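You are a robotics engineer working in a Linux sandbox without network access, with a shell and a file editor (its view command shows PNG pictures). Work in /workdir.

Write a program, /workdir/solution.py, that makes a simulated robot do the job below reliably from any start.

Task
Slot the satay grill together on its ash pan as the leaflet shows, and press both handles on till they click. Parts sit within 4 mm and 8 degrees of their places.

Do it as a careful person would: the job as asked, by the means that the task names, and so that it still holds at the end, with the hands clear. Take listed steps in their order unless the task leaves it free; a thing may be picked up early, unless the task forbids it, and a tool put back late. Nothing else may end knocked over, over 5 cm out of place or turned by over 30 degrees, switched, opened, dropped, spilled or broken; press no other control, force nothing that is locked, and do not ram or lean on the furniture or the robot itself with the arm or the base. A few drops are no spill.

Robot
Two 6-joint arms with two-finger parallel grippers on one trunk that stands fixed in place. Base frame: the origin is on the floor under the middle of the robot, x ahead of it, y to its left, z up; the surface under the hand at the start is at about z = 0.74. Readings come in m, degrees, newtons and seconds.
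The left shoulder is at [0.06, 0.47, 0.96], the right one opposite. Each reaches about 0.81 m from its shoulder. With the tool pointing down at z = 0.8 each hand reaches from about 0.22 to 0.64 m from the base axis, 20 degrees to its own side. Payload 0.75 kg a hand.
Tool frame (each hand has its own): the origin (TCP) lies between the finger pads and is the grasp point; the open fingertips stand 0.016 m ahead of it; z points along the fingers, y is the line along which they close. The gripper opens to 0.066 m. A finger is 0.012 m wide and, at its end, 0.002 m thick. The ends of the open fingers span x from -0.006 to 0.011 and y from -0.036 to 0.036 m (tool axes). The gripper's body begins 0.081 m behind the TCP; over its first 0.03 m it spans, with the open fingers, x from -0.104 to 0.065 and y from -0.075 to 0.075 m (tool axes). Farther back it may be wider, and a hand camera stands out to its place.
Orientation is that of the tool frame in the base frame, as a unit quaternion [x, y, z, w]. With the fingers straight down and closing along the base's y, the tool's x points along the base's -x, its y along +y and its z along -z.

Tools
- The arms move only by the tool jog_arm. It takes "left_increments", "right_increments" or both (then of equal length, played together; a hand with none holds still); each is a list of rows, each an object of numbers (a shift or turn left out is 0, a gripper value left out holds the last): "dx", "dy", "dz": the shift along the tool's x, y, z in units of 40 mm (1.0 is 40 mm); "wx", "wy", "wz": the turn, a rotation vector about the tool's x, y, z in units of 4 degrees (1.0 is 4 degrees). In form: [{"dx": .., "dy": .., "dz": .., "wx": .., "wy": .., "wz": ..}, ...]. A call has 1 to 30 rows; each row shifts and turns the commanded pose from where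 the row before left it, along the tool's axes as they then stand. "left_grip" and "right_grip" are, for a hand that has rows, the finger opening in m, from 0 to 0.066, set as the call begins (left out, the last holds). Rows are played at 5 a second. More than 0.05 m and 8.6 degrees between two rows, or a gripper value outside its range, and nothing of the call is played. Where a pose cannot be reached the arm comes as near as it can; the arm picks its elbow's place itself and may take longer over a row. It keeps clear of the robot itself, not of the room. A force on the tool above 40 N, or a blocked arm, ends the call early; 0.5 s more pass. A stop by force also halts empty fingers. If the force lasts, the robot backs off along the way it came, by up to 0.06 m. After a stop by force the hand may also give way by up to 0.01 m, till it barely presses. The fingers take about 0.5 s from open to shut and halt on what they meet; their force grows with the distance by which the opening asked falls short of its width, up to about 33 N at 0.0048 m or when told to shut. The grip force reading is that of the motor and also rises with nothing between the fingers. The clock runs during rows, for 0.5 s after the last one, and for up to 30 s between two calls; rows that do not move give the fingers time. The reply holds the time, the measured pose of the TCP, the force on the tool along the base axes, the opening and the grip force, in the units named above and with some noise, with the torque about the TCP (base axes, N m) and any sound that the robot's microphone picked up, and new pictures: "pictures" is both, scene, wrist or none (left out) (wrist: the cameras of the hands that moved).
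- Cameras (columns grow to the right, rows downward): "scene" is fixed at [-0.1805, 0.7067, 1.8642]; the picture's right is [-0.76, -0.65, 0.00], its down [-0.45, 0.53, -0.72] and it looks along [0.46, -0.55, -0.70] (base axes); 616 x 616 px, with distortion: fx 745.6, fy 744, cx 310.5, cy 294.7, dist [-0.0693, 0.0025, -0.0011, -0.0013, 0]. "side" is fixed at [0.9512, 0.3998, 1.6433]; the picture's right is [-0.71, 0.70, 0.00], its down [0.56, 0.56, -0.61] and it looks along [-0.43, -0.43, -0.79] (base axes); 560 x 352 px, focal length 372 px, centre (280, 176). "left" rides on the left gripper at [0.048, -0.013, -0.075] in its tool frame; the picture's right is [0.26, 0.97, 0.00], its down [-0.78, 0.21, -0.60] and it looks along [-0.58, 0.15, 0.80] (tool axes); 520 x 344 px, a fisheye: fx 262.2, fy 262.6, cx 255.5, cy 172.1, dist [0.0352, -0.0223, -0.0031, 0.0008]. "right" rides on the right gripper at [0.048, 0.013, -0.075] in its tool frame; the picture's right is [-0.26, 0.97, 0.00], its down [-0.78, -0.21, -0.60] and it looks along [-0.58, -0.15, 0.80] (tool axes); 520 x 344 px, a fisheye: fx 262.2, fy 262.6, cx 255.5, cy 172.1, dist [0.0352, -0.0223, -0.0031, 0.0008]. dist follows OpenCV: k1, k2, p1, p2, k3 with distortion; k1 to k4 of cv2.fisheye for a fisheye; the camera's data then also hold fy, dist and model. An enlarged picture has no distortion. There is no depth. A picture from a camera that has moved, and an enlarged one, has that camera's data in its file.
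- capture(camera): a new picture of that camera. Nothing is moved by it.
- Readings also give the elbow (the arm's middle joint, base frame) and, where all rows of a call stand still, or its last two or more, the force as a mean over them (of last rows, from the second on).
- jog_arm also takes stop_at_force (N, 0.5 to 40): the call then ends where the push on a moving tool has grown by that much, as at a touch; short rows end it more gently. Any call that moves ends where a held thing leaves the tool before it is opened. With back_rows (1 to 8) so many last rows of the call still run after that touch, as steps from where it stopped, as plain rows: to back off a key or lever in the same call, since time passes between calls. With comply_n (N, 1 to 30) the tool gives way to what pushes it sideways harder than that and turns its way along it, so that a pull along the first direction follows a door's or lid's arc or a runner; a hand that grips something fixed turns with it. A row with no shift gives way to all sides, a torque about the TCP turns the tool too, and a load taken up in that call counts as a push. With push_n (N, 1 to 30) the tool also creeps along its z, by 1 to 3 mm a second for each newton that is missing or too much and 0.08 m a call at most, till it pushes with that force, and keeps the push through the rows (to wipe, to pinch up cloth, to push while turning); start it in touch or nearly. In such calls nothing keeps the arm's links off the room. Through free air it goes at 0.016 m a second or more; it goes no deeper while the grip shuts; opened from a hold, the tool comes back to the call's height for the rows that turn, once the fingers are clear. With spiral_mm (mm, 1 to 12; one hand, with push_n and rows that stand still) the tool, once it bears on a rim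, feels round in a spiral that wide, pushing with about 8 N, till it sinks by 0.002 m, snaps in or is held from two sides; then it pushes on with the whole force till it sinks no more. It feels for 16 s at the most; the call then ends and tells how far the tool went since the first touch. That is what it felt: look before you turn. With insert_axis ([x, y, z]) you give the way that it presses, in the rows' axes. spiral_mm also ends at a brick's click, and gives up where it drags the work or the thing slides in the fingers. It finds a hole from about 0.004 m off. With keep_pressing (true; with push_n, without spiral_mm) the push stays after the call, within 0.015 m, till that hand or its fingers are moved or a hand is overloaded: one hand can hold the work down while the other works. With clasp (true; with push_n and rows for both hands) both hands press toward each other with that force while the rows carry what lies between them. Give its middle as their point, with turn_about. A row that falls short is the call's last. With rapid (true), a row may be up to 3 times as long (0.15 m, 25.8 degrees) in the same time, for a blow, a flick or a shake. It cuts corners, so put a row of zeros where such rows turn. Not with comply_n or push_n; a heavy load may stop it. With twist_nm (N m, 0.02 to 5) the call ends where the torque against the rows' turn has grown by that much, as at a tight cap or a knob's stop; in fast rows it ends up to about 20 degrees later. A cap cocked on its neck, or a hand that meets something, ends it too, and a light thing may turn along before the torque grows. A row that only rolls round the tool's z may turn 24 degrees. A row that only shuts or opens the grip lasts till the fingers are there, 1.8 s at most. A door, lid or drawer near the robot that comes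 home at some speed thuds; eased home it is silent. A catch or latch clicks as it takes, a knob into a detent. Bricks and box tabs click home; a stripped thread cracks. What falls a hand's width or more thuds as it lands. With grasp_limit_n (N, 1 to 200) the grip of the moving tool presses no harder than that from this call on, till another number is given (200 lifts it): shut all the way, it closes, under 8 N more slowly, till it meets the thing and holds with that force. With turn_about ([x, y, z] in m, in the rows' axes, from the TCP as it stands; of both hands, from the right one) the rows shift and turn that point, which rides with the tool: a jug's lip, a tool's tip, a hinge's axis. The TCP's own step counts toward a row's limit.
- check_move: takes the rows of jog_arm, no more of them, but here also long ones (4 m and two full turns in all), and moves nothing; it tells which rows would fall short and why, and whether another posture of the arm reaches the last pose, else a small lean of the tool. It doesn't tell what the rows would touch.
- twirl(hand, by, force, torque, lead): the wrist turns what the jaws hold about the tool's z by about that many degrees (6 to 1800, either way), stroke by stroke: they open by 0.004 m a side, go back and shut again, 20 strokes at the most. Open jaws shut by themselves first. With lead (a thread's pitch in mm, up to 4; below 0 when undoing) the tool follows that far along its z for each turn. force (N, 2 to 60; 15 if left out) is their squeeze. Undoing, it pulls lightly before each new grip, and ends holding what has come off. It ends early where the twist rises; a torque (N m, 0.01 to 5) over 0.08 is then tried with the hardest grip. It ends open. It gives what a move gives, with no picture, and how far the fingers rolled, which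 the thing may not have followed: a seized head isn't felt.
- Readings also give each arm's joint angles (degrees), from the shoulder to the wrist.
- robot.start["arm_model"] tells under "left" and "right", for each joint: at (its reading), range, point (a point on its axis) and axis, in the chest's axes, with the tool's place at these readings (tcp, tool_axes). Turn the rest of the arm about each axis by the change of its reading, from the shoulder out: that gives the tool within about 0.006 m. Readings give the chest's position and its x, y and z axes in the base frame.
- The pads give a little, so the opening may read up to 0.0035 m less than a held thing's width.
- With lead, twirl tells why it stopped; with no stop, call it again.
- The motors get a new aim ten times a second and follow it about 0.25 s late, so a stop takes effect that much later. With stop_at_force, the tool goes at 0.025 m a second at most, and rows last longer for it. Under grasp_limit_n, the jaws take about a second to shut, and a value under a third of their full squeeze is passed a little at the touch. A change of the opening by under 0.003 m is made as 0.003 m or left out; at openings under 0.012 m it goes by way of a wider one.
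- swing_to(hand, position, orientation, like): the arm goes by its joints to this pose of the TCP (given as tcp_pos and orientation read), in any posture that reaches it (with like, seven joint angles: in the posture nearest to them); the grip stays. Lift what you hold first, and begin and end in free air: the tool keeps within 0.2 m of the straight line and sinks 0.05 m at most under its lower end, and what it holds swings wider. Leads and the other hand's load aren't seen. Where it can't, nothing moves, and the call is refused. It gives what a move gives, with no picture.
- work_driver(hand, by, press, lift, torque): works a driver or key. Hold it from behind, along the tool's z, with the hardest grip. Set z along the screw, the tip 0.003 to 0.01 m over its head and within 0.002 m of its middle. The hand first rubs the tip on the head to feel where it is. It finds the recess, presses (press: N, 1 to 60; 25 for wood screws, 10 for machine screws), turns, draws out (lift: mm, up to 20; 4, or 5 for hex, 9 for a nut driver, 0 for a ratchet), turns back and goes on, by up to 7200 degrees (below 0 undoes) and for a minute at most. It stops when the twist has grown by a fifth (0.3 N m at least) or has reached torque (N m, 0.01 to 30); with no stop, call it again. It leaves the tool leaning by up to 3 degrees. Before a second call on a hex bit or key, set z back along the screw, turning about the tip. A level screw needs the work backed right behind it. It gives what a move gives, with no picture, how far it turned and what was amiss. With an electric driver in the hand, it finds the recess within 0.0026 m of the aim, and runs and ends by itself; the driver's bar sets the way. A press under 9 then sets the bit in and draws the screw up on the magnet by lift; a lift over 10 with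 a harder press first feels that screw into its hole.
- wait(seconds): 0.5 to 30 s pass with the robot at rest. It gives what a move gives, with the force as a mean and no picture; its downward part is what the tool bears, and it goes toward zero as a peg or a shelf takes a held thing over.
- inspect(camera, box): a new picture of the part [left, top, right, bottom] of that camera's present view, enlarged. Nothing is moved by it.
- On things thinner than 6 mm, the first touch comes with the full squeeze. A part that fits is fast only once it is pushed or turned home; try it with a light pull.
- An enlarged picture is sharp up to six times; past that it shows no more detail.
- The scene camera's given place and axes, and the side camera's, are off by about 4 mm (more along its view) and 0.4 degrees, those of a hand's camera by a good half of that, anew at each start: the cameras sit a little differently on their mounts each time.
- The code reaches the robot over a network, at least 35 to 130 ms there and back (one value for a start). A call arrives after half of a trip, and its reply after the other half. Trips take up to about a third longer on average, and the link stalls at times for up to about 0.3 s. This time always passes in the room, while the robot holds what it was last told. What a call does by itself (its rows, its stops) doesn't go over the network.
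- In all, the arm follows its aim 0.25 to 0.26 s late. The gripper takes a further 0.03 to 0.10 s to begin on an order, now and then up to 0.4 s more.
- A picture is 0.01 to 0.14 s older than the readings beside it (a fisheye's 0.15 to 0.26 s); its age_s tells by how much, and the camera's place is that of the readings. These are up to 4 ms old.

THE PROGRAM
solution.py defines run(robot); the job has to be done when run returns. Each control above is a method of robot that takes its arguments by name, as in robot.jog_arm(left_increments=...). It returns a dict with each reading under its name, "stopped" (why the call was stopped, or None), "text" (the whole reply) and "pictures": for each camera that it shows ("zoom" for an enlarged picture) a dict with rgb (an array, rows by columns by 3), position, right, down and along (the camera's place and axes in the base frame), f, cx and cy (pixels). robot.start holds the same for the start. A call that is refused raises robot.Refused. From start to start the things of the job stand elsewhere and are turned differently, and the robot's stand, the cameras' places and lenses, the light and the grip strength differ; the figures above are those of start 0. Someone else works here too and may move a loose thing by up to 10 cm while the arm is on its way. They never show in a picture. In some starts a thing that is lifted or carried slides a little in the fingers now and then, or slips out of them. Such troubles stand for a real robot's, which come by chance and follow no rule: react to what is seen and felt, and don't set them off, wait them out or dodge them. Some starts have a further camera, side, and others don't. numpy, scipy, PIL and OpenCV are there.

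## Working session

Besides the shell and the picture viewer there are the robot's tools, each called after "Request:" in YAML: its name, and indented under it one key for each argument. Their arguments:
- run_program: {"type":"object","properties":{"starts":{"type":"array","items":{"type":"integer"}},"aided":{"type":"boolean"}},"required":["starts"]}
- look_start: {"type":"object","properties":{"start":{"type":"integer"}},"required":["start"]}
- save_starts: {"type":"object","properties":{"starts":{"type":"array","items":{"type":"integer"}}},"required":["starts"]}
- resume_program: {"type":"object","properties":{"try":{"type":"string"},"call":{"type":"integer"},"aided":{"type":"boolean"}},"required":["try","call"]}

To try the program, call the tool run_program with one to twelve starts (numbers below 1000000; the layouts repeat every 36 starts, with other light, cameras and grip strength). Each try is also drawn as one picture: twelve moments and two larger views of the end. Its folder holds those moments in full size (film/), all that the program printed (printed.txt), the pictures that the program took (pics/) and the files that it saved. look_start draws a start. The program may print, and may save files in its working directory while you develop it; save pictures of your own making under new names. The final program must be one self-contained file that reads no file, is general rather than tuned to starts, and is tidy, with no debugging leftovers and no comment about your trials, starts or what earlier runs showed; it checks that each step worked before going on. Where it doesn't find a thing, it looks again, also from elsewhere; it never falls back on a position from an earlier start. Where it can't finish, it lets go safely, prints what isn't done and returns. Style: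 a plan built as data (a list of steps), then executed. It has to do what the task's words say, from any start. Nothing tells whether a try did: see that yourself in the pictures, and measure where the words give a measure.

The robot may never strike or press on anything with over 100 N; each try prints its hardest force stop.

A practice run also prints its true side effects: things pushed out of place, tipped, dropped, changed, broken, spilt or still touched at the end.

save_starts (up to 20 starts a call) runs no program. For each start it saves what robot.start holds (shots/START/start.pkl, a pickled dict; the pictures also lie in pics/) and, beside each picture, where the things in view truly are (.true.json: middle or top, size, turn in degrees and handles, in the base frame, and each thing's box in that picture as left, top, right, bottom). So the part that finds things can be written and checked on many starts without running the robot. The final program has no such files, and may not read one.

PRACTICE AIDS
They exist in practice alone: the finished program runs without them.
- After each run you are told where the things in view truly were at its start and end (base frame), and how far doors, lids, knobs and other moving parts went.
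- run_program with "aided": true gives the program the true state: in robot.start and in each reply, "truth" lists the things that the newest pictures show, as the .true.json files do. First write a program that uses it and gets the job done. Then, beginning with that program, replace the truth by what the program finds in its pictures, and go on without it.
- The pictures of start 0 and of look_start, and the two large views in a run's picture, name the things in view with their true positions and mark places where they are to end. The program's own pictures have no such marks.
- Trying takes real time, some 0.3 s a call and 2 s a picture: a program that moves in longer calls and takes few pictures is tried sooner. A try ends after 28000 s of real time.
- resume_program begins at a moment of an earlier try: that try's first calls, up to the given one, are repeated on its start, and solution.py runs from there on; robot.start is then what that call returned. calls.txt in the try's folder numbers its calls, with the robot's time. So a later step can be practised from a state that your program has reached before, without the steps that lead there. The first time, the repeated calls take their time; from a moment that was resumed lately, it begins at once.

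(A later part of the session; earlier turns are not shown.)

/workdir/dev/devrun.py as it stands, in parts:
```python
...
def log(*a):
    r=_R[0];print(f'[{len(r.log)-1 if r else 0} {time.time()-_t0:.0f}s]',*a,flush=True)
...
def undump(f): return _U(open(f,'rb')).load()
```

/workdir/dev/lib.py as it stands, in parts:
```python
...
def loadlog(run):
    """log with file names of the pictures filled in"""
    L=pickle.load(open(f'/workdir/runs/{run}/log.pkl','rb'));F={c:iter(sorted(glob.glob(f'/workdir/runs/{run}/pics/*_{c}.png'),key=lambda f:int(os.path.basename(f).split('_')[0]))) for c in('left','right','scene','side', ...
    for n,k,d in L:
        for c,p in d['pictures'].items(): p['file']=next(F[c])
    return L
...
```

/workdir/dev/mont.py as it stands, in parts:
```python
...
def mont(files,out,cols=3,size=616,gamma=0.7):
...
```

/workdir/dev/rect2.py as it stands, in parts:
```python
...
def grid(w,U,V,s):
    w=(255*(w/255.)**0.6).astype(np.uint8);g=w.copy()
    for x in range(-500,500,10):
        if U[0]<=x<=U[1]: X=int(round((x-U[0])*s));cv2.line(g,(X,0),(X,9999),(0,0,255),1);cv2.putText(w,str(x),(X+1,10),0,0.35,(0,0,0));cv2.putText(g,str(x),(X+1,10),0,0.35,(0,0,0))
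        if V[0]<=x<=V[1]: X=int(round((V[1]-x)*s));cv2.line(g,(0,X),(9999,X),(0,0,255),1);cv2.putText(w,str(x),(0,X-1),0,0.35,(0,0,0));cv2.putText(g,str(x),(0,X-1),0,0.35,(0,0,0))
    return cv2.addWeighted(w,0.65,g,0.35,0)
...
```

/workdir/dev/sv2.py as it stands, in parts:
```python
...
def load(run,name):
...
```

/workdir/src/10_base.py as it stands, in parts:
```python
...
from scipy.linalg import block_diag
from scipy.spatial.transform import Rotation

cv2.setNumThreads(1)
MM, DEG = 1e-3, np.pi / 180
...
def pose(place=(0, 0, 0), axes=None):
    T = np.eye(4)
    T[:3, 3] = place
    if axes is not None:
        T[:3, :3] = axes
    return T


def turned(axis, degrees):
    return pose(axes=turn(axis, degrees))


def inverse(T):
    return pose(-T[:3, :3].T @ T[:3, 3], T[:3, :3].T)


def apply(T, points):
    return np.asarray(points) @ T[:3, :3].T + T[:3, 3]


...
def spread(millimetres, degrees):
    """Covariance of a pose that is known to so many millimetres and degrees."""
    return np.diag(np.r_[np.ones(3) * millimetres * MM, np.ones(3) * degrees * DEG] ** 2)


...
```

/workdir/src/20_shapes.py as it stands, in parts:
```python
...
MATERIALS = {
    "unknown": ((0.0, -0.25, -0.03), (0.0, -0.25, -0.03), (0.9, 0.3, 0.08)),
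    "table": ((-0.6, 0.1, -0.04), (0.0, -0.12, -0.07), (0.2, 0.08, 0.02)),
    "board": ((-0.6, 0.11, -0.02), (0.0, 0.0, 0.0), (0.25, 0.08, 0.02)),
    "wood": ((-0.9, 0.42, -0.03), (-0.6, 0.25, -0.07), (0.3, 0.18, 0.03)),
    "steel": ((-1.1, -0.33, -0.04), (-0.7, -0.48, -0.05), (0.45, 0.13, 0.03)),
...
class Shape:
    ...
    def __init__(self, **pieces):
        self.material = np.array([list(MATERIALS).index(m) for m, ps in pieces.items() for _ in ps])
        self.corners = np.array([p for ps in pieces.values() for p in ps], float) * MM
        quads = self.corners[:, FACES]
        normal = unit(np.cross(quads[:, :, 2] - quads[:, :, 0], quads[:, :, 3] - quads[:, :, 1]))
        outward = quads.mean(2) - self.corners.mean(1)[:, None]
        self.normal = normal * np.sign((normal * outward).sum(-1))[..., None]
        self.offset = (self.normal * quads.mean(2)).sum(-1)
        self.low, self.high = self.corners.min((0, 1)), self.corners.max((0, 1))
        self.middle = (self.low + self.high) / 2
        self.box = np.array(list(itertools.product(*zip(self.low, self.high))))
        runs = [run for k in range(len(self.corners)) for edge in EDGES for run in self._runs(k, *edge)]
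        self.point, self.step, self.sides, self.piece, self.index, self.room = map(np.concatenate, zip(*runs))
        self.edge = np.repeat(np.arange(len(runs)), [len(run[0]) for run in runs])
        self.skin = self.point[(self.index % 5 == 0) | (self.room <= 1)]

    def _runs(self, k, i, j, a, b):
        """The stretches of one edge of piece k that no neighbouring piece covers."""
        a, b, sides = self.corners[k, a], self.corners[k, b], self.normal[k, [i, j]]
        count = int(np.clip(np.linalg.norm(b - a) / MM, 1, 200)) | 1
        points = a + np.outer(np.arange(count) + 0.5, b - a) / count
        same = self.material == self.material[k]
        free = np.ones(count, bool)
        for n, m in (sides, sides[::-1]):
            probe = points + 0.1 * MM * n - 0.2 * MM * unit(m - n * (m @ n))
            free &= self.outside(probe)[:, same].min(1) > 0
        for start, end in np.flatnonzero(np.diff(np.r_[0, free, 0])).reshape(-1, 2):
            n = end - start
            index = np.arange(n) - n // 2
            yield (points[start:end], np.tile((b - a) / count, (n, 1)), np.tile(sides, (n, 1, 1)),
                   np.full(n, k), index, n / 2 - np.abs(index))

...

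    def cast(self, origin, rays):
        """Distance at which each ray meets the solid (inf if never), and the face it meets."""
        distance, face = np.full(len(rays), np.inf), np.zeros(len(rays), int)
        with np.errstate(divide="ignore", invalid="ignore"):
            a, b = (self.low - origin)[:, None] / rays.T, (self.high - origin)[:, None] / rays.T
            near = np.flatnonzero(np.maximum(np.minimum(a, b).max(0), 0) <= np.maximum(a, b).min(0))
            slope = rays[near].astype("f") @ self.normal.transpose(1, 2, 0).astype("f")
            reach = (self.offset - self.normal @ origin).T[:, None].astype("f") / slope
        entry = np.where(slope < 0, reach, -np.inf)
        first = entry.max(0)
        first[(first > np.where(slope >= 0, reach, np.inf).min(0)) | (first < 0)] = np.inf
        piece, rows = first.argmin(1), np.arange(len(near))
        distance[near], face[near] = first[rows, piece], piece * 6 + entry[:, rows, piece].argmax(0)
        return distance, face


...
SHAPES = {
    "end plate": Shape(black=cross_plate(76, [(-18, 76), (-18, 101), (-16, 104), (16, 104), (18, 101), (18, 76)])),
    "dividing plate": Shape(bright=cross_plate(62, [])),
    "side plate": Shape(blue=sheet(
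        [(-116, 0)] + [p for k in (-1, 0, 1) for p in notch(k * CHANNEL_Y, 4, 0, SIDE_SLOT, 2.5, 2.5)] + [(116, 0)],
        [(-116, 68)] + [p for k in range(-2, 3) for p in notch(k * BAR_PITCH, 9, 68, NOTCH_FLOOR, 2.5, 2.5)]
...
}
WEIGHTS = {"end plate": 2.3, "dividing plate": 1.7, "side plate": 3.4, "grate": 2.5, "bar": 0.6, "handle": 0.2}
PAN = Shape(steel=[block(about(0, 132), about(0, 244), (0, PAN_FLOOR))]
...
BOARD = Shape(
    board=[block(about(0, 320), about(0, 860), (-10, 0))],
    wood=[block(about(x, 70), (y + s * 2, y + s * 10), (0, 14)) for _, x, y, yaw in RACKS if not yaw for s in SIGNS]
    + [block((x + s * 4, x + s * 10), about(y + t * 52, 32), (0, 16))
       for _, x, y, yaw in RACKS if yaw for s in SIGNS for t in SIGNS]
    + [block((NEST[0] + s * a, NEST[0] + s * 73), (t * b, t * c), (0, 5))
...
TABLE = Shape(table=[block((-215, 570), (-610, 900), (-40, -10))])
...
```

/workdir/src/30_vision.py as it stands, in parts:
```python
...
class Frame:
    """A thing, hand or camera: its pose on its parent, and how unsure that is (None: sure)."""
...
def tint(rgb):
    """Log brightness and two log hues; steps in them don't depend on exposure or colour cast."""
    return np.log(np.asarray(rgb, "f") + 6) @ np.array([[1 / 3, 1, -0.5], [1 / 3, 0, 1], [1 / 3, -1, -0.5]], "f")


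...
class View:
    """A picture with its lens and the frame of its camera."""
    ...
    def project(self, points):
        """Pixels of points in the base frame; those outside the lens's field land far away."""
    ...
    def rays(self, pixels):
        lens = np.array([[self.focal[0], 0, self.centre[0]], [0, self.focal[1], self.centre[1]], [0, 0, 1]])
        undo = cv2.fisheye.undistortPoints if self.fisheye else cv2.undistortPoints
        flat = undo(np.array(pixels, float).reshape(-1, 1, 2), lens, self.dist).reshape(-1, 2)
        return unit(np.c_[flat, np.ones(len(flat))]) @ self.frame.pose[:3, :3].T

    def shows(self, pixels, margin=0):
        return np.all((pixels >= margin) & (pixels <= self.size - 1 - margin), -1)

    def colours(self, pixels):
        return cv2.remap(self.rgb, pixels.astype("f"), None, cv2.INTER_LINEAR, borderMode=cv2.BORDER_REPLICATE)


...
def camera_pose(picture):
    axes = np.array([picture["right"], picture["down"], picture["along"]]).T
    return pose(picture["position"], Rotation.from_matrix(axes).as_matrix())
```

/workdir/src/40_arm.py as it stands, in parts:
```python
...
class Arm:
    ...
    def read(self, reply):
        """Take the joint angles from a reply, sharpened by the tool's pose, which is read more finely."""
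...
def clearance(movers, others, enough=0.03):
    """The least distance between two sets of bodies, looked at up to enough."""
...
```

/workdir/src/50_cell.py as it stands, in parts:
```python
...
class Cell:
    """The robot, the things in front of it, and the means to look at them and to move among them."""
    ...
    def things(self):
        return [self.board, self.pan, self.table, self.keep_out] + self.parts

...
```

Request:
run_program:
  starts: [3,5,7,13,17,10]
  aided: true

```text
start 3: the program ran to its end; ended at 48 s after 44 calls; force stops 0; side effects: none; picture: runs/007_start3/film.png
truly, at the start (base frame, m): end plate middle [0.49, 0.18, 0.802], turned -90.0 degrees; end plate middle [0.49, 0.32, 0.802], turned -90.0 degrees; dividing plate middle [0.49, 0.25, 0.781], turned -90.0 degrees; side plate middle [0.672, 0.265, 0.784], turned -90.0 degrees; side plate middle [0.612, 0.265, 0.784], turned -90.0 degrees; charcoal grate middle [0.614, -0.24, 0.773], turned -114.0 degrees; charcoal grate middle [0.686, -0.397, 0.773], turned -73.0 degrees; grill bar middle [0.456, -0.19, 0.754], turned 36.0 degrees; grill bar middle [0.719, -0.201, 0.754], turned -3.0 degrees; grill bar middle [0.476, -0.28, 0.754], turned -88.0 degrees; grill bar middle [0.447, -0.305, 0.754], turned 89.0 degrees; grill bar middle [0.494, -0.345, 0.754], turned -90.0 degrees; wooden handle middle [0.56, -0.423, 0.762], turned 110.0 degrees; wooden handle middle [0.458, -0.469, 0.759], turned -30.0 degrees; grill kitting board middle [0.56, -0.025, 0.753], turned -90.0 degrees; ash pan middle [0.575, -0.025, 0.76], turned -90.0 degrees
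truly, at the end (base frame, m): end plate middle [0.49, 0.18, 0.802], turned -90.0 degrees; end plate middle [0.49, 0.32, 0.802], turned -90.0 degrees; dividing plate middle [0.49, 0.25, 0.781], turned -90.0 degrees; side plate middle [0.672, 0.265, 0.784], turned -90.0 degrees; side plate middle [0.612, 0.265, 0.784], turned -90.0 degrees; charcoal grate middle [0.614, -0.24, 0.773], turned -114.0 degrees; charcoal grate middle [0.686, -0.397, 0.773], turned -73.0 degrees; grill bar middle [0.456, -0.19, 0.754], turned 36.0 degrees; grill bar middle [0.719, -0.201, 0.754], turned -3.0 degrees; grill bar middle [0.476, -0.28, 0.754], turned -88.0 degrees; grill bar middle [0.447, -0.305, 0.754], turned 89.0 degrees; grill bar middle [0.494, -0.345, 0.754], turned -90.0 degrees; wooden handle middle [0.56, -0.423, 0.762], turned 110.0 degrees; wooden handle middle [0.458, -0.469, 0.759], turned -30.0 degrees

start 5: the program ran to its end; ended at 48 s after 44 calls; force stops 0; side effects: none; picture: runs/007_start5/film.png
truly, at the start (base frame, m): end plate middle [0.44, 0.18, 0.802], turned -90.0 degrees; end plate middle [0.44, 0.32, 0.802], turned -90.0 degrees; dividing plate middle [0.44, 0.25, 0.781], turned -90.0 degrees; side plate middle [0.622, 0.265, 0.784], turned -90.0 degrees; side plate middle [0.562, 0.265, 0.784], turned -90.0 degrees; charcoal grate middle [0.598, -0.24, 0.773], turned -90.0 degrees; charcoal grate middle [0.569, -0.383, 0.773], turned -173.0 degrees; grill bar middle [0.444, -0.193, 0.754], turned -90.0 degrees; grill bar middle [0.444, -0.231, 0.754], turned -90.0 degrees; grill bar middle [0.444, -0.269, 0.754], turned -90.0 degrees; grill bar middle [0.394, -0.295, 0.754], turned -90.0 degrees; grill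 bar middle [0.339, -0.186, 0.75], turned -15.0 degrees; wooden handle middle [0.425, -0.356, 0.762], turned 53.0 degrees; wooden handle middle [0.493, -0.486, 0.751], turned -125.0 degrees; grill kitting board middle [0.51, -0.025, 0.753], turned -90.0 degrees; ash pan middle [0.525, -0.025, 0.76], turned -90.0 degrees
truly, at the end (base frame, m): end plate middle [0.44, 0.18, 0.802], turned -90.0 degrees; end plate middle [0.44, 0.32, 0.802], turned -90.0 degrees; dividing plate middle [0.44, 0.25, 0.781], turned -90.0 degrees; side plate middle [0.622, 0.265, 0.784], turned -90.0 degrees; side plate middle [0.562, 0.265, 0.784], turned -90.0 degrees; charcoal grate middle [0.598, -0.24, 0.773], turned -90.0 degrees; charcoal grate middle [0.569, -0.383, 0.773], turned -173.0 degrees; grill bar middle [0.444, -0.193, 0.754], turned -90.0 degrees; grill bar middle [0.444, -0.231, 0.754], turned -90.0 degrees; grill bar middle [0.444, -0.269, 0.754], turned -90.0 degrees; grill bar middle [0.394, -0.295, 0.754], turned -90.0 degrees; grill bar middle [0.339, -0.186, 0.75], turned -15.0 degrees; wooden handle middle [0.425, -0.356, 0.762], turned 53.0 degrees; wooden handle middle [0.493, -0.486, 0.751], turned -125.0 degrees

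start 7: the program ran to its end; ended at 50 s after 44 calls; force stops 0; side effects: none; picture: runs/007_start7/film.png
truly, at the start (base frame, m): end plate middle [0.39, 0.13, 0.802], turned -90.0 degrees; end plate middle [0.39, 0.27, 0.802], turned -90.0 degrees; dividing plate middle [0.39, 0.2, 0.781], turned -90.0 degrees; side plate middle [0.572, 0.215, 0.784], turned -90.0 degrees; side plate middle [0.512, 0.215, 0.784], turned -90.0 degrees; charcoal grate middle [0.536, -0.279, 0.773], turned -172.0 degrees; charcoal grate middle [0.589, -0.508, 0.769], turned -32.0 degrees; grill bar middle [0.325, -0.237, 0.754], turned -83.0 degrees; grill bar middle [0.394, -0.281, 0.754], turned -90.0 degrees; grill bar middle [0.384, -0.332, 0.754], turned 87.0 degrees; grill bar middle [0.394, -0.357, 0.754], turned -90.0 degrees; grill bar middle [0.394, -0.395, 0.754], turned -90.0 degrees; wooden handle middle [0.443, -0.51, 0.761], turned 178.0 degrees; wooden handle middle [0.34, -0.458, 0.762], turned 35.0 degrees; grill kitting board middle [0.46, -0.075, 0.753], turned -90.0 degrees; ash pan middle [0.475, -0.075, 0.76], turned -90.0 degrees
truly, at the end (base frame, m): end plate middle [0.39, 0.13, 0.802], turned -90.0 degrees; end plate middle [0.39, 0.27, 0.802], turned -90.0 degrees; dividing plate middle [0.39, 0.2, 0.781], turned -90.0 degrees; side plate middle [0.572, 0.215, 0.784], turned -90.0 degrees; side plate middle [0.512, 0.215, 0.784], turned -90.0 degrees; charcoal grate middle [0.536, -0.279, 0.773], turned -172.0 degrees; charcoal grate middle [0.589, -0.508, 0.769], turned -32.0 degrees; grill bar middle [0.325, -0.237, 0.754], turned -83.0 degrees; grill bar middle [0.394, -0.281, 0.754], turned -90.0 degrees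; grill bar middle [0.384, -0.332, 0.754], turned 87.0 degrees; grill bar middle [0.394, -0.357, 0.754], turned -90.0 degrees; grill bar middle [0.394, -0.395, 0.754], turned -90.0 degrees; wooden handle middle [0.443, -0.51, 0.761], turned 178.0 degrees; wooden handle middle [0.34, -0.458, 0.762], turned 35.0 degrees; green work t-shirt middle [0.643, 0.492, 0.784], its own corners (two of the hem, then the upper outer ends) [[0.737, 0.5, 0.743], [0.633, 0.474, 0.742], [0.724, 0.621, 0.752], [0.712, 0.433, 0.741]], the middle of its top edge [0.533, 0.524, 0.745], 12% lying open

start 13: the program ran to its end; ended at 47 s after 44 calls; force stops 0; side effects: none; picture: runs/007_start13/film.png
truly, at the start (base frame, m): end plate middle [0.44, 0.18, 0.802], turned -90.0 degrees; end plate middle [0.44, 0.32, 0.802], turned -90.0 degrees; dividing plate middle [0.44, 0.25, 0.781], turned -90.0 degrees; side plate middle [0.622, 0.265, 0.784], turned -90.0 degrees; side plate middle [0.562, 0.265, 0.784], turned -90.0 degrees; charcoal grate middle [0.626, -0.262, 0.773], turned 18.0 degrees; charcoal grate middle [0.608, -0.422, 0.773], turned -78.0 degrees; grill bar middle [0.335, -0.447, 0.75], turned -18.0 degrees; grill bar middle [0.41, -0.357, 0.754], turned -92.0 degrees; grill bar middle [0.444, -0.269, 0.754], turned -90.0 degrees; grill bar middle [0.328, -0.256, 0.744], turned -174.0 degrees; grill bar middle [0.36, -0.146, 0.754], turned 74.0 degrees; wooden handle middle [0.485, -0.48, 0.751], turned -154.0 degrees; wooden handle middle [0.414, -0.41, 0.762], turned 0.0 degrees; grill kitting board middle [0.51, -0.025, 0.753], turned -90.0 degrees; ash pan middle [0.525, -0.025, 0.76], turned -90.0 degrees
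truly, at the end (base frame, m): end plate middle [0.44, 0.18, 0.802], turned -90.0 degrees; end plate middle [0.44, 0.32, 0.802], turned -90.0 degrees; dividing plate middle [0.44, 0.25, 0.781], turned -90.0 degrees; side plate middle [0.622, 0.265, 0.784], turned -90.0 degrees; side plate middle [0.562, 0.265, 0.784], turned -90.0 degrees; charcoal grate middle [0.626, -0.262, 0.773], turned 18.0 degrees; charcoal grate middle [0.608, -0.422, 0.773], turned -78.0 degrees; grill bar middle [0.335, -0.447, 0.75], turned -18.0 degrees; grill bar middle [0.41, -0.357, 0.754], turned -92.0 degrees; grill bar middle [0.444, -0.269, 0.754], turned -90.0 degrees; grill bar middle [0.328, -0.256, 0.744], turned -174.0 degrees; grill bar middle [0.36, -0.146, 0.754], turned 74.0 degrees; wooden handle middle [0.485, -0.48, 0.751], turned -154.0 degrees; wooden handle middle [0.414, -0.41, 0.762], turned 0.0 degrees

start 17: the program ran to its end; ended at 48 s after 44 calls; force stops 0; side effects: none; picture: runs/007_start17/film.png
truly, at the start (base frame, m): end plate middle [0.44, 0.18, 0.802], turned -90.0 degrees; end plate middle [0.44, 0.32, 0.802], turned -90.0 degrees; dividing plate middle [0.44, 0.25, 0.781], turned -90.0 degrees; side plate middle [0.622, 0.265, 0.784], turned -90.0 degrees; side plate middle [0.562, 0.265, 0.784], turned -90.0 degrees; charcoal grate middle [0.598, -0.24, 0.773], turned -90.0 degrees; charcoal grate middle [0.598, -0.37, 0.773], turned -90.0 degrees; grill bar middle [0.444, -0.193, 0.754], turned -90.0 degrees; grill bar middle [0.341, -0.256, 0.751], turned -23.0 degrees; grill bar middle [0.444, -0.269, 0.754], turned -90.0 degrees; grill bar middle [0.576, -0.458, 0.753], turned 72.0 degrees; grill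 bar middle [0.444, -0.345, 0.754], turned -90.0 degrees; wooden handle middle [0.366, -0.467, 0.759], turned -52.0 degrees; wooden handle middle [0.316, -0.375, 0.751], turned -178.0 degrees; grill kitting board middle [0.51, -0.025, 0.753], turned -90.0 degrees; ash pan middle [0.525, -0.025, 0.76], turned -90.0 degrees
truly, at the end (base frame, m): end plate middle [0.44, 0.18, 0.802], turned -90.0 degrees; end plate middle [0.44, 0.32, 0.802], turned -90.0 degrees; dividing plate middle [0.44, 0.25, 0.781], turned -90.0 degrees; side plate middle [0.622, 0.265, 0.784], turned -90.0 degrees; side plate middle [0.562, 0.265, 0.784], turned -90.0 degrees; charcoal grate middle [0.598, -0.24, 0.773], turned -90.0 degrees; charcoal grate middle [0.598, -0.37, 0.773], turned -90.0 degrees; grill bar middle [0.444, -0.193, 0.754], turned -90.0 degrees; grill bar middle [0.341, -0.256, 0.751], turned -23.0 degrees; grill bar middle [0.444, -0.269, 0.754], turned -90.0 degrees; grill bar middle [0.576, -0.458, 0.753], turned 72.0 degrees; grill bar middle [0.444, -0.345, 0.754], turned -90.0 degrees; wooden handle middle [0.366, -0.467, 0.759], turned -52.0 degrees; wooden handle middle [0.316, -0.375, 0.751], turned -178.0 degrees

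start 10: the program ran to its end; ended at 48 s after 44 calls; force stops 0; side effects: none; picture: runs/007_start10/film.png
truly, at the start (base frame, m): end plate middle [0.39, 0.18, 0.802], turned -90.0 degrees; end plate middle [0.39, 0.32, 0.802], turned -90.0 degrees; dividing plate middle [0.39, 0.25, 0.781], turned -90.0 degrees; side plate middle [0.572, 0.265, 0.784], turned -90.0 degrees; side plate middle [0.512, 0.265, 0.784], turned -90.0 degrees; charcoal grate middle [0.548, -0.24, 0.773], turned -90.0 degrees; charcoal grate middle [0.549, -0.466, 0.769], turned -171.0 degrees; grill bar middle [0.288, -0.293, 0.744], turned 178.0 degrees; grill bar middle [0.301, -0.444, 0.754], turned -44.0 degrees; grill bar middle [0.394, -0.269, 0.754], turned -90.0 degrees; grill bar middle [0.396, -0.201, 0.754], turned -96.0 degrees; grill bar middle [0.635, -0.401, 0.744], turned -177.0 degrees; wooden handle middle [0.412, -0.372, 0.762], turned 96.0 degrees; wooden handle middle [0.342, -0.34, 0.762], turned 175.0 degrees; ash pan middle [0.475, -0.025, 0.76], turned -90.0 degrees; grill kitting board middle [0.46, -0.025, 0.753], turned -90.0 degrees
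truly, at the end (base frame, m): end plate middle [0.39, 0.18, 0.802], turned -90.0 degrees; end plate middle [0.39, 0.32, 0.802], turned -90.0 degrees; dividing plate middle [0.39, 0.25, 0.781], turned -90.0 degrees; side plate middle [0.572, 0.265, 0.784], turned -90.0 degrees; side plate middle [0.512, 0.265, 0.784], turned -90.0 degrees; charcoal grate middle [0.548, -0.24, 0.773], turned -90.0 degrees; charcoal grate middle [0.549, -0.466, 0.769], turned -171.0 degrees; grill bar middle [0.288, -0.293, 0.744], turned 178.0 degrees; grill bar middle [0.301, -0.444, 0.754], turned -44.0 degrees; grill bar middle [0.394, -0.269, 0.754], turned -90.0 degrees; grill bar middle [0.396, -0.201, 0.754], turned -96.0 degrees; grill bar middle [0.635, -0.401, 0.744], turned -177.0 degrees; wooden handle middle [0.412, -0.372, 0.762], turned 96.0 degrees; wooden handle middle [0.342, -0.34, 0.762], turned 175.0 degrees; green work t-shirt middle [0.643, 0.543, 0.784], its own corners (two of the hem, then the upper outer ends) [[0.737, 0.551, 0.743], [0.633, 0.525, 0.742], [0.724, 0.671, 0.752], [0.712, 0.483, 0.741]], the middle of its top edge [0.533, 0.575, 0.745], 12% lying open
```

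```bash
cd /workdir
grep -v '^$' runs/007_start13/printed.txt | cut -c1-160 | tail -22; cat > dev/t6.py <<'E'
import sys;sys.path.insert(0,'/workdir/dev')
from lib import *
c,V,tr=undump('/workdir/runs/007_start13/survey.pkl')
mont([v.rgb[:,:,::-1].astype(np.uint8) for v in V[:4]+V[-2:]],'/workdir/v/a.jpg',3,520,1)
print(len(V))
E
cat dev/mont.py; python3 dev/t6.py
```

```text
[21 41s] travel right 18 err [-0.07  0.08 -0.33  0.28  0.36  0.04] 
[22 42s] mount right [ 47.81  12.71 -76.36] [0.93, 0.97, 0.87, 0.91, 0.99, 0.95]
[22 43s]   sight 51 0.89 [-10.71   1.02   1.73   0.46  -1.16   0.59]
[22 43s]   sight 53 0.8 [-0.61  0.37 -0.66  0.36  0.29 -0.16]
[22 43s]   sight 35 0.9 [-0.84  0.74  0.25 -0.09  0.15  0.11]
[22 43s]   sight 31 0.83 [ 0.78 -0.11 -0.21 -0.11  0.04 -0.19]
[22 43s]   sight 14 0.94 [ 0.09 -0.24 -0.33 -0.11 -0.02  0.03]
[22 43s]   sight 18 0.77 [-0.41  0.54  0.43 -0.   -0.02 -0.03]
[22 43s] errors [ 0.32  0.04 -0.36 -0.84 -0.88  1.06] [ 4.9   3.88 -0.91 -0.03  0.18  0.02] [-0.18  0.09 -0.21  0.02  0.04  0.01]
[22 44s] aim right 3.3715179966233175 31 [0.03 0.01 0.21]
[23 47s] travel right 12 err [ 0.11 -0.17  0.2  -0.03 -0.06  0.17] 
[25 49s] 1.2 0.29915033151088344
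[25 49s] aim right 3.492037226306897 31 [-0.03 -0.02  0.21]
[26 51s] travel right 13 err [-0.06  0.37  0.34 -0.02 -0.09 -0.18] 
[28 53s] 23.174977443609023 0.6591757691992572
[28 53s] aim right 3.063230588829848 31 [-0.03 -0.02  0.21]
[29 55s] travel right 7 err [ 0.16  0.06  0.15  0.04 -0.26 -0.05] 
[31 57s] 0.0 0.0
[31 57s] aim right 2.860006064650494 31 [ 0.03 -0.02  0.21]
[32 58s] travel right 6 err [-0.04  0.11 -0.26  0.15 -0.02 -0.18] 
[34 60s] 0.0 0.0
[35 63s] travel right 14 err [-0.32 -0.41  0.18  0.4  -0.1  -0.37] 
import sys,cv2,numpy as np
def mont(files,out,cols=3,size=616,gamma=0.7):
    ims=[]
    for f in files:
        im=cv2.imread(f) if isinstance(f,str) else f
        s=size/max(im.shape[:2]);im=cv2.resize(im,None,fx=s,fy=s,interpolation=cv2.INTER_AREA if s<1 else cv2.INTER_CUBIC)
        ims.append(im)
    h=max(i.shape[0] for i in ims);w=max(i.shape[1] for i in ims)
    ims=[np.pad(i,((0,h-i.shape[0]),(0,w-i.shape[1]),(0,0))) for i in ims]
    while len(ims)%cols: ims.append(np.zeros_like(ims[0]))
    o=np.vstack([np.hstack(ims[i:i+cols]) for i in range(0,len(ims),cols)])
    cv2.imwrite(out,(255*(o/255.)**gamma).astype(np.uint8))
if __name__=='__main__':
    mont(sys.argv[4:],sys.argv[1],int(sys.argv[2]),int(sys.argv[3]))
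12
```

View /workdir/v/a.jpg

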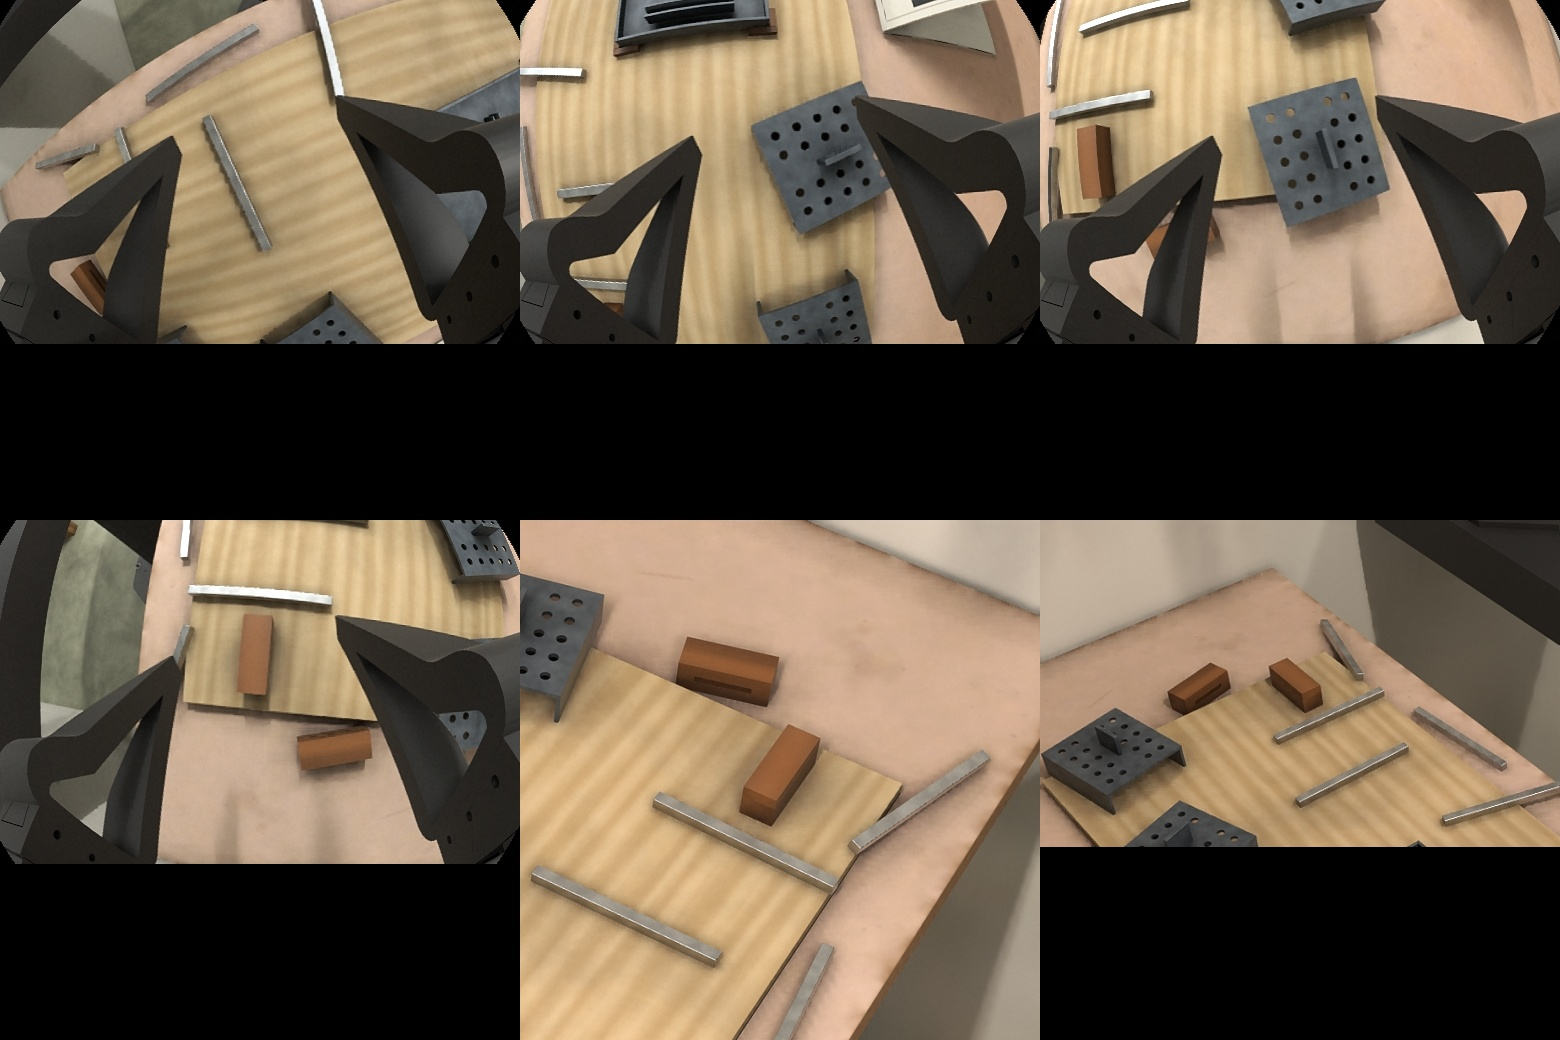

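```bash
cd /workdir; python3 - <<'E'
s=open('/workdir/src/20_shapes.py').read()
s=s.replace('''        self.skin = self.point[(self.index % 5 == 0) | (self.room <= 1)]
''','''        self.skin = self.point[(self.index % 5 == 0) | (self.room <= 1)]

    def filling(self, count):
        """So many points strewn through the solid."""
        shares = qmc.Halton(4, scramble=False).random(count + 1)[1:]
        bulk = np.cumsum(np.ptp(self.corners, axis=1).prod(1))
        points = self.corners[np.searchsorted(bulk / bulk[-1], shares[:, 3])].reshape(count, 2, 2, 2, 3).T
        for share in shares.T[:3]:
            points = points[..., 0, :] * (1 - share) + points[..., 1, :] * share
        return points.T
''')
s=s.replace('''WEIGHTS =''','''# Turns about its middle that leave a part the same, and those that leave it much alike.
HALF_TURNS, ROLLS = [pose(), turned(Z, 180)], [turned(X, 90 * k) for k in range(4)]
SAME = {kind: [a @ b for a in HALF_TURNS for b in (ROLLS if kind == "bar" else ROLLS[:1])] for kind in SHAPES}
ALIKE = {"grate": [pose(), turned(Z, 90)], "handle": ROLLS[:2], "bar": [turned(X, a) for a in (0, 25, -25)]}
ALIKE.update({kind: ROLLS[::2] for kind in SHAPES if kind not in ALIKE})
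WEIGHTS =''')
s=s.replace('''    def _runs(self''','''    def spun(self, T, rotation):
        """The pose T after a rotation about the solid's middle, along its own axes."""
        return T @ pose(self.middle) @ rotation @ pose(-self.middle)

    def _runs(self''')
open('/workdir/src/20_shapes.py','w').write(s)
s=open('/workdir/src/10_base.py').read()
s=s.replace("import Rotation\n","import Rotation\nfrom scipy.stats import qmc\n")
open('/workdir/src/10_base.py','w').write(s)
E
cat > src/35_finding.py <<'E'
# ---------------------------------------------------------------------------- finding

def likeness(tints, material):
    """Log likelihood that these colours, taken beside the board's, are those of a material."""
    stray = STRAYS[material]
    span, miss = (LEVEL - UPRIGHT)[material] / stray, (tints - UPRIGHT[material]) / stray
    share = np.clip((miss * span).sum(-1) / np.maximum((span * span).sum(-1), 1e-6), 0, 1)
    return -3.5 * np.log1p(((miss - share[..., None] * span) ** 2).sum(-1) / 4) - np.log(stray).sum(-1)


class Stains:
    """For each cell of a view, how much more it looks like a material than like what should be there."""

    CELL = 3

    def __init__(self, view, things, material):
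        self.view, self.grid = view, view.size // self.CELL
        columns, rows = self.grid * self.CELL
        tints = tint(cv2.resize(view.rgb[:rows, :columns], tuple(self.grid), interpolation=cv2.INTER_AREA)).reshape(-1, 3)
        pixels = (np.indices(self.grid).T.reshape(-1, 2) + 0.5) * self.CELL - 0.5
        hits = cast(things + view.blinds, view.frame.pose[:3, 3], view.rays(pixels))
        names = np.array(list(MATERIALS))[hits.material]
        ground = np.isin(names, ("board", "table")) & (hits.normal[:, 2] > 0.9)
        robot = cv2.dilate((names == "robot").astype("B").reshape(self.grid[::-1]), np.ones((5, 5))).ravel() > 0
        self.depth = np.where(robot | (ground.sum() < 500), 0, hits.distance)
        if ground.any():
            casts = tints[ground] - LEVEL[hits.material[ground]]
            tints -= np.median(casts[casts[:, 0] >= np.quantile(casts[:, 0], 0.3)], axis=0)
        self.stain = np.clip(likeness(tints, material) - likeness(tints, hits.material), -2, 2) / 2

    def at(self, points):
        """The stain in front of each point, and whether the view shows that point at all."""
        pixels = self.view.project(points)
        shown = self.view.shows(pixels, self.CELL)
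        cells = np.where(shown, ((pixels + 0.5) // self.CELL).astype(int) @ (1, self.grid[0]), 0)
        shown &= np.linalg.norm(points - self.view.frame.pose[:3, 3], axis=1) < self.depth[cells] + MM
        return self.stain[cells] * shown, shown


class Hunt:
    """A search for parts of one kind in a box: first by their colour in all views, then by their edges."""

    VOXEL = 3 * MM

    def __init__(self, kind, views, things, low, high):
        self.kind, self.shape, self.views, self.things, self.low = kind, SHAPES[kind], views, list(things), low
        self.size = np.ceil((high - low) / self.VOXEL).astype(int)
        self.points = low + np.indices(self.size).reshape(3, -1).T * self.VOXEL
        self.random, self.filling = np.random.default_rng(0), self.shape.filling(60) - self.shape.middle
        total, count = sum(np.array(Stains(view, things, self.shape.material[0]).at(self.points)) for view in views)
        self.clue = (total - 0.2) / (count + 0.5)
        for thing in things:
            if thing.shape in (BOARD, TABLE):
                corners = apply(thing.pose, thing.shape.corners[0])
                self.clue[((self.points > corners.min(0) - Z) & (self.points < corners.max(0) - MM)).all(1)] = -1.5

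    def merits(self, places, turns):
        cells = np.rint((self.filling @ turns.as_matrix().swapaxes(1, 2) + (places - self.low)[:, None]) / self.VOXEL)
        inside = ((cells >= 0) & (cells < self.size)).all(-1)
        clues = self.clue[np.ravel_multi_index(cells.astype(int).T, self.size, mode="clip").T]
        return np.where(inside, clues, -0.5).mean(1)

    def guess(self):
        """The best pose by colour that a round of random trials comes to, and its merit."""
        random, odds = self.random, np.maximum(self.clue, 0) ** 3 + 1e-9
        faces = Rotation.from_euler("x", 90 * random.choice(4, (6000, 1), p=(0.4, 0.25, 0.1, 0.25)), degrees=True)
        turns = Rotation.from_euler("z", random.uniform(0, 2 * np.pi, (6000, 1))) * faces
        turns = Rotation.from_rotvec(random.normal(0, 0.5, (6000, 3)) * (random.random((6000, 1)) < 0.3)) * turns
        places = random.choice(self.points, 6000, p=odds / odds.sum()) - turns.apply(random.choice(self.filling, 6000))
        for scale, keep in zip(np.geomspace(1, 0.08, 14), np.geomspace(150, 1, 14).round().astype(int)):
            merits = self.merits(places, turns) - 0.15 * np.arccos(np.abs(turns.as_matrix()[:, 2]).max(1).clip(0, 1))
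            broods = merits.reshape(-1, 25)
            best = (broods.argmax(1) + 25 * np.arange(len(broods)))[np.argsort(-broods.max(1))[:keep]].repeat(25)
            shake = random.normal(0, scale, (len(best), 6)) * (np.arange(len(best)) % 25 > 0)[:, None]
            places = places[best] + shake[:, :3] * (8 * MM, 8 * MM, 4 * MM)
            turns = Rotation.from_rotvec(shake[:, 3:] * (0.1, 0.1, 0.25)) * turns[best]
        return pose(places[0], turns[0].as_matrix()) @ pose(-self.shape.middle), merits.max()

    def next(self):
        """The likeliest part that is not yet known, or None if the guess does not hold."""
        T, merit = self.guess()
        self.clue[self.shape.outside_box(apply(inverse(T), self.points)) < 4 * MM] -= 0.5
        if merit < 0.15:
            return None
        if self.kind in ("bar", "handle"):
            T = self.shape.spun(T, turned(X, -np.arctan2(T[2, 1], T[2, 2]) / DEG))
        trials = []
        for rotation in ALIKE[self.kind]:
            part = Frame(self.shape.spun(T, rotation), shape=self.shape, doubt=spread(3, 4), kind=self.kind)
            score = fit(self.views, self.things + [part], [part], [part], guesses=20, rounds=4)
            trials.append((score * (0.5 + 0.5 * np.abs(part.pose[2, :3]).max()), part))
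        part = max(trials, key=lambda trial: trial[0])[1]
        log('  hunt', self.kind, round(merit, 2), [round(t[0]) for t in trials], round(part.seen), round(part.match, 2), apply(part.pose, self.shape.middle) / MM)
        if part.match < 0.5 or part.seen < 8 or clearance([part], [t for t in self.things if t.traced]) < -3 * MM:
            return None
        self.clue[self.shape.outside_box(apply(inverse(part.pose), self.points)) < 4 * MM] = -1
        self.things.append(part)
        return part


E
python3 - <<'E'
s=open('/workdir/src/20_shapes.py').read()
s=s.replace('''    def cast(self, origin, rays):''','''    def outside_box(self, points):
        return np.maximum(self.low - points, points - self.high).max(-1)

    def cast(self, origin, rays):''')
open('/workdir/src/20_shapes.py','w').write(s)
E
cat > dev/t6.py <<'E'
import sys;sys.path.insert(0,'/workdir/dev')
from lib import *
for st in sys.argv[2:]:
    c,V,tr=undump(f'/workdir/runs/007_start{st}/survey.pkl');print('start',st,len(V))
    sc=[v for v in V[4:] if v.frame.pose[0,3]<0]
    V={'a':V,'s':sc,'h':V[:4]+sc}[sys.argv[1]]
    for kind,n in(('grate',2),('handle',2),('bar',5)):
        t=time.time();h=Hunt(kind,V,c.things(),apply(c.board.pose,(-.23,-.53,-.012)),apply(c.board.pose,(.27,-.05,.05)));t1=time.time()-t
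        for k in range(n+3):
            p=h.next()
            if p:
                c.parts.append(p);m=apply(p.pose,p.shape.middle);q=min(tr,key=lambda q:np.linalg.norm(q['centre']-m));print('       ',q['name'],(m-q['centre'])/MM,'tilt',q['tilt'],np.degrees(np.arcsin(p.pose[2,:2])))
            if k>=n and sum(p.kind==kind for p in c.parts)>=n: break
        print(kind,sum(p.kind==kind for p in c.parts),round(t1,1),round(time.time()-t,1))
E
python3 dev/t6.py h 13 17
```

```text
start 13 12
[0 2s]   hunt grate 0.63 [55, 43] 30 0.97 [ 618.53 -417.44  772.34]
        charcoal grate [10.53  4.56 -0.66] tilt 0 [-1.09 -0.6 ]
[0 3s]   hunt grate 0.59 [25, 30] 42 0.41 [ 632.7  -258.85  763.97]
grate 1 1.4 2.8
[0 4s]   hunt handle 0.72 [5, 5] 21 0.18 [ 627.69 -266.23  758.47]
[0 5s]   hunt handle 0.67 [39, 39] 23 0.85 [ 424.46 -407.37  761.06]
        wooden handle [10.46  2.63 -0.94] tilt 0 [-0.39  2.76]
[0 5s]   hunt handle 0.66 [6, 5] 31 0.2 [ 597.08 -265.98  779.82]
[0 5s]   hunt handle 0.62 [3, 2] 15 0.12 [ 648.07 -249.67  762.77]
[0 6s]   hunt handle 0.56 [6, 6] 22 0.21 [ 635.65 -268.01  786.33]
handle 1 1.1 2.7
[0 7s]   hunt bar 0.73 [11, 13, 9] 23 0.36 [ 633.83 -259.13  760.35]
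[0 7s]   hunt bar 0.68 [14, 11, 10] 31 0.28 [ 621.21 -262.66  768.93]
[0 7s]   hunt bar 0.66 [13, 14, 21] 38 0.33 [ 628.49 -258.94  754.51]
[0 8s]   hunt bar 0.62 [11, 9, 13] 23 0.37 [ 624.64 -262.    775.85]
[0 8s]   hunt bar 0.59 [6, 0, 7] 20 0.21 [ 309.93 -373.03  765.06]
[0 8s]   hunt bar 0.59 [8, 1, 2] 27 0.22 [ 310.81 -363.58  778.2 ]
[0 8s]   hunt bar 0.58 [6, 6, 2] 12 0.31 [ 304.06 -372.37  752.28]
[0 9s]   hunt bar 0.68 [42, 42, 66] 40 0.87 [ 419.74 -353.4   752.73]
bar 0 0.7 2.9
start 17 12
[0 12s]   hunt grate 0.86 [280, 120] 152 0.92 [ 604.42 -374.44  772.72]
        charcoal grate [ 6.42 -4.44 -0.28] tilt 0 [-0.  -0.1]
[0 12s]   hunt grate 0.85 [245, 106] 122 0.94 [ 603.74 -244.19  773.06]
        charcoal grate [ 5.74 -4.19  0.06] tilt 0 [-0.05  0.01]
grate 2 2.2 3.3
[0 15s]   hunt handle 0.8 [70, 114] 62 0.91 [ 322.52 -380.39  750.73]
        wooden handle [ 6.52 -5.39 -0.27] tilt 90 [-0.22 89.77]
[0 15s]   hunt handle 0.79 [87, 84] 52 0.88 [ 372.66 -472.93  758.17]
        wooden handle [ 6.66 -5.93 -0.83] tilt 16 [ -9.59 -12.33]
[0 16s]   hunt handle 0.31 [20, 20] 44 0.29 [ 325.23 -369.01  772.81]
handle 2 2.4 3.7
[0 19s]   hunt bar 0.78 [168, 128, 96] 76 0.98 [ 448.96 -273.97  753.31]
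        grill bar [ 4.96 -4.97 -0.69] tilt 0 [ 1.16 -3.64]
[0 19s]   hunt bar 0.67 [10, 1, 0] 23 0.25 [ 706.13 -188.08  767.49]
[0 20s]   hunt bar 0.77 [140, 171, 116] 99 0.84 [ 450.23 -349.6   753.92]
        grill bar [ 6.23 -4.6  -0.08] tilt 0 [ 0.01 23.11]
[0 20s]   hunt bar 0.67 [3, 0, 0] 25 0.14 [ 697.15 -194.98  782.25]
[0 21s]   hunt bar 0.66 [18, 13, 8] 23 0.49 [ 696.8  -180.92  765.96]
[0 21s]   hunt bar 0.66 [7, 7, 1] 21 0.3 [ 683.63 -194.93  791.8 ]
[0 21s]   hunt bar 0.64 [10, 8, 8] 25 0.26 [ 717.39 -206.78  792.67]
[0 21s]   hunt bar 0.77 [125, 92, 82] 59 0.9 [ 449.81 -198.1   753.22]
        grill bar [ 5.81 -5.1  -0.78] tilt 0 [0.45 3.76]
bar 3 2.5 5.6
```

```bash
cd /workdir; ls shots/3 shots/3/pics 2>/dev/null | head; cat > dev/t7.py <<'E'
import sys;sys.path.insert(0,'/workdir/dev')
from lib import *
from scipy.optimize import least_squares
ims=[]
for st in range(18):
    S=pickle.load(open(f'/workdir/shots/{st}/start.pkl','rb'));p=S['pictures']['scene'];v=View(p,Frame(camera_pose(p)))
    f=[f for f in glob.glob(f'/workdir/shots/{st}/**/*scene*.true.json',recursive=True)][0];tr=json.load(open(f));tr=tr if isinstance(tr,list) else tr.get('things')
    b=np.array([t for t in tr if 'board' in t['name']][0]['centre']);b[2]=.75
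    ys,ss=np.meshgrid(np.linspace(.55,-.55,330),np.linspace(.4,-.08,144));a=25*DEG
    P=b+np.stack([.195+np.where(ss>0,ss*np.sin(a),ss),ys,-.01+np.maximum(ss,0)*np.cos(a)],-1)
    im=v.colours(v.project(P))[:,:,::-1].astype(np.uint8).copy();cv2.putText(im,f'{st} {b[0]} {b[1]}',(2,12),0,.4,(0,255,255));ims.append(im)
mont(ims,'/workdir/v/a.jpg',4,330,0.8)
E
python3 dev/t7.py
```

```text
shots/3:
pics
start.pkl

shots/3/pics:
000_left.json
000_left.png
000_left.true.json
000_right.json
000_right.png
```

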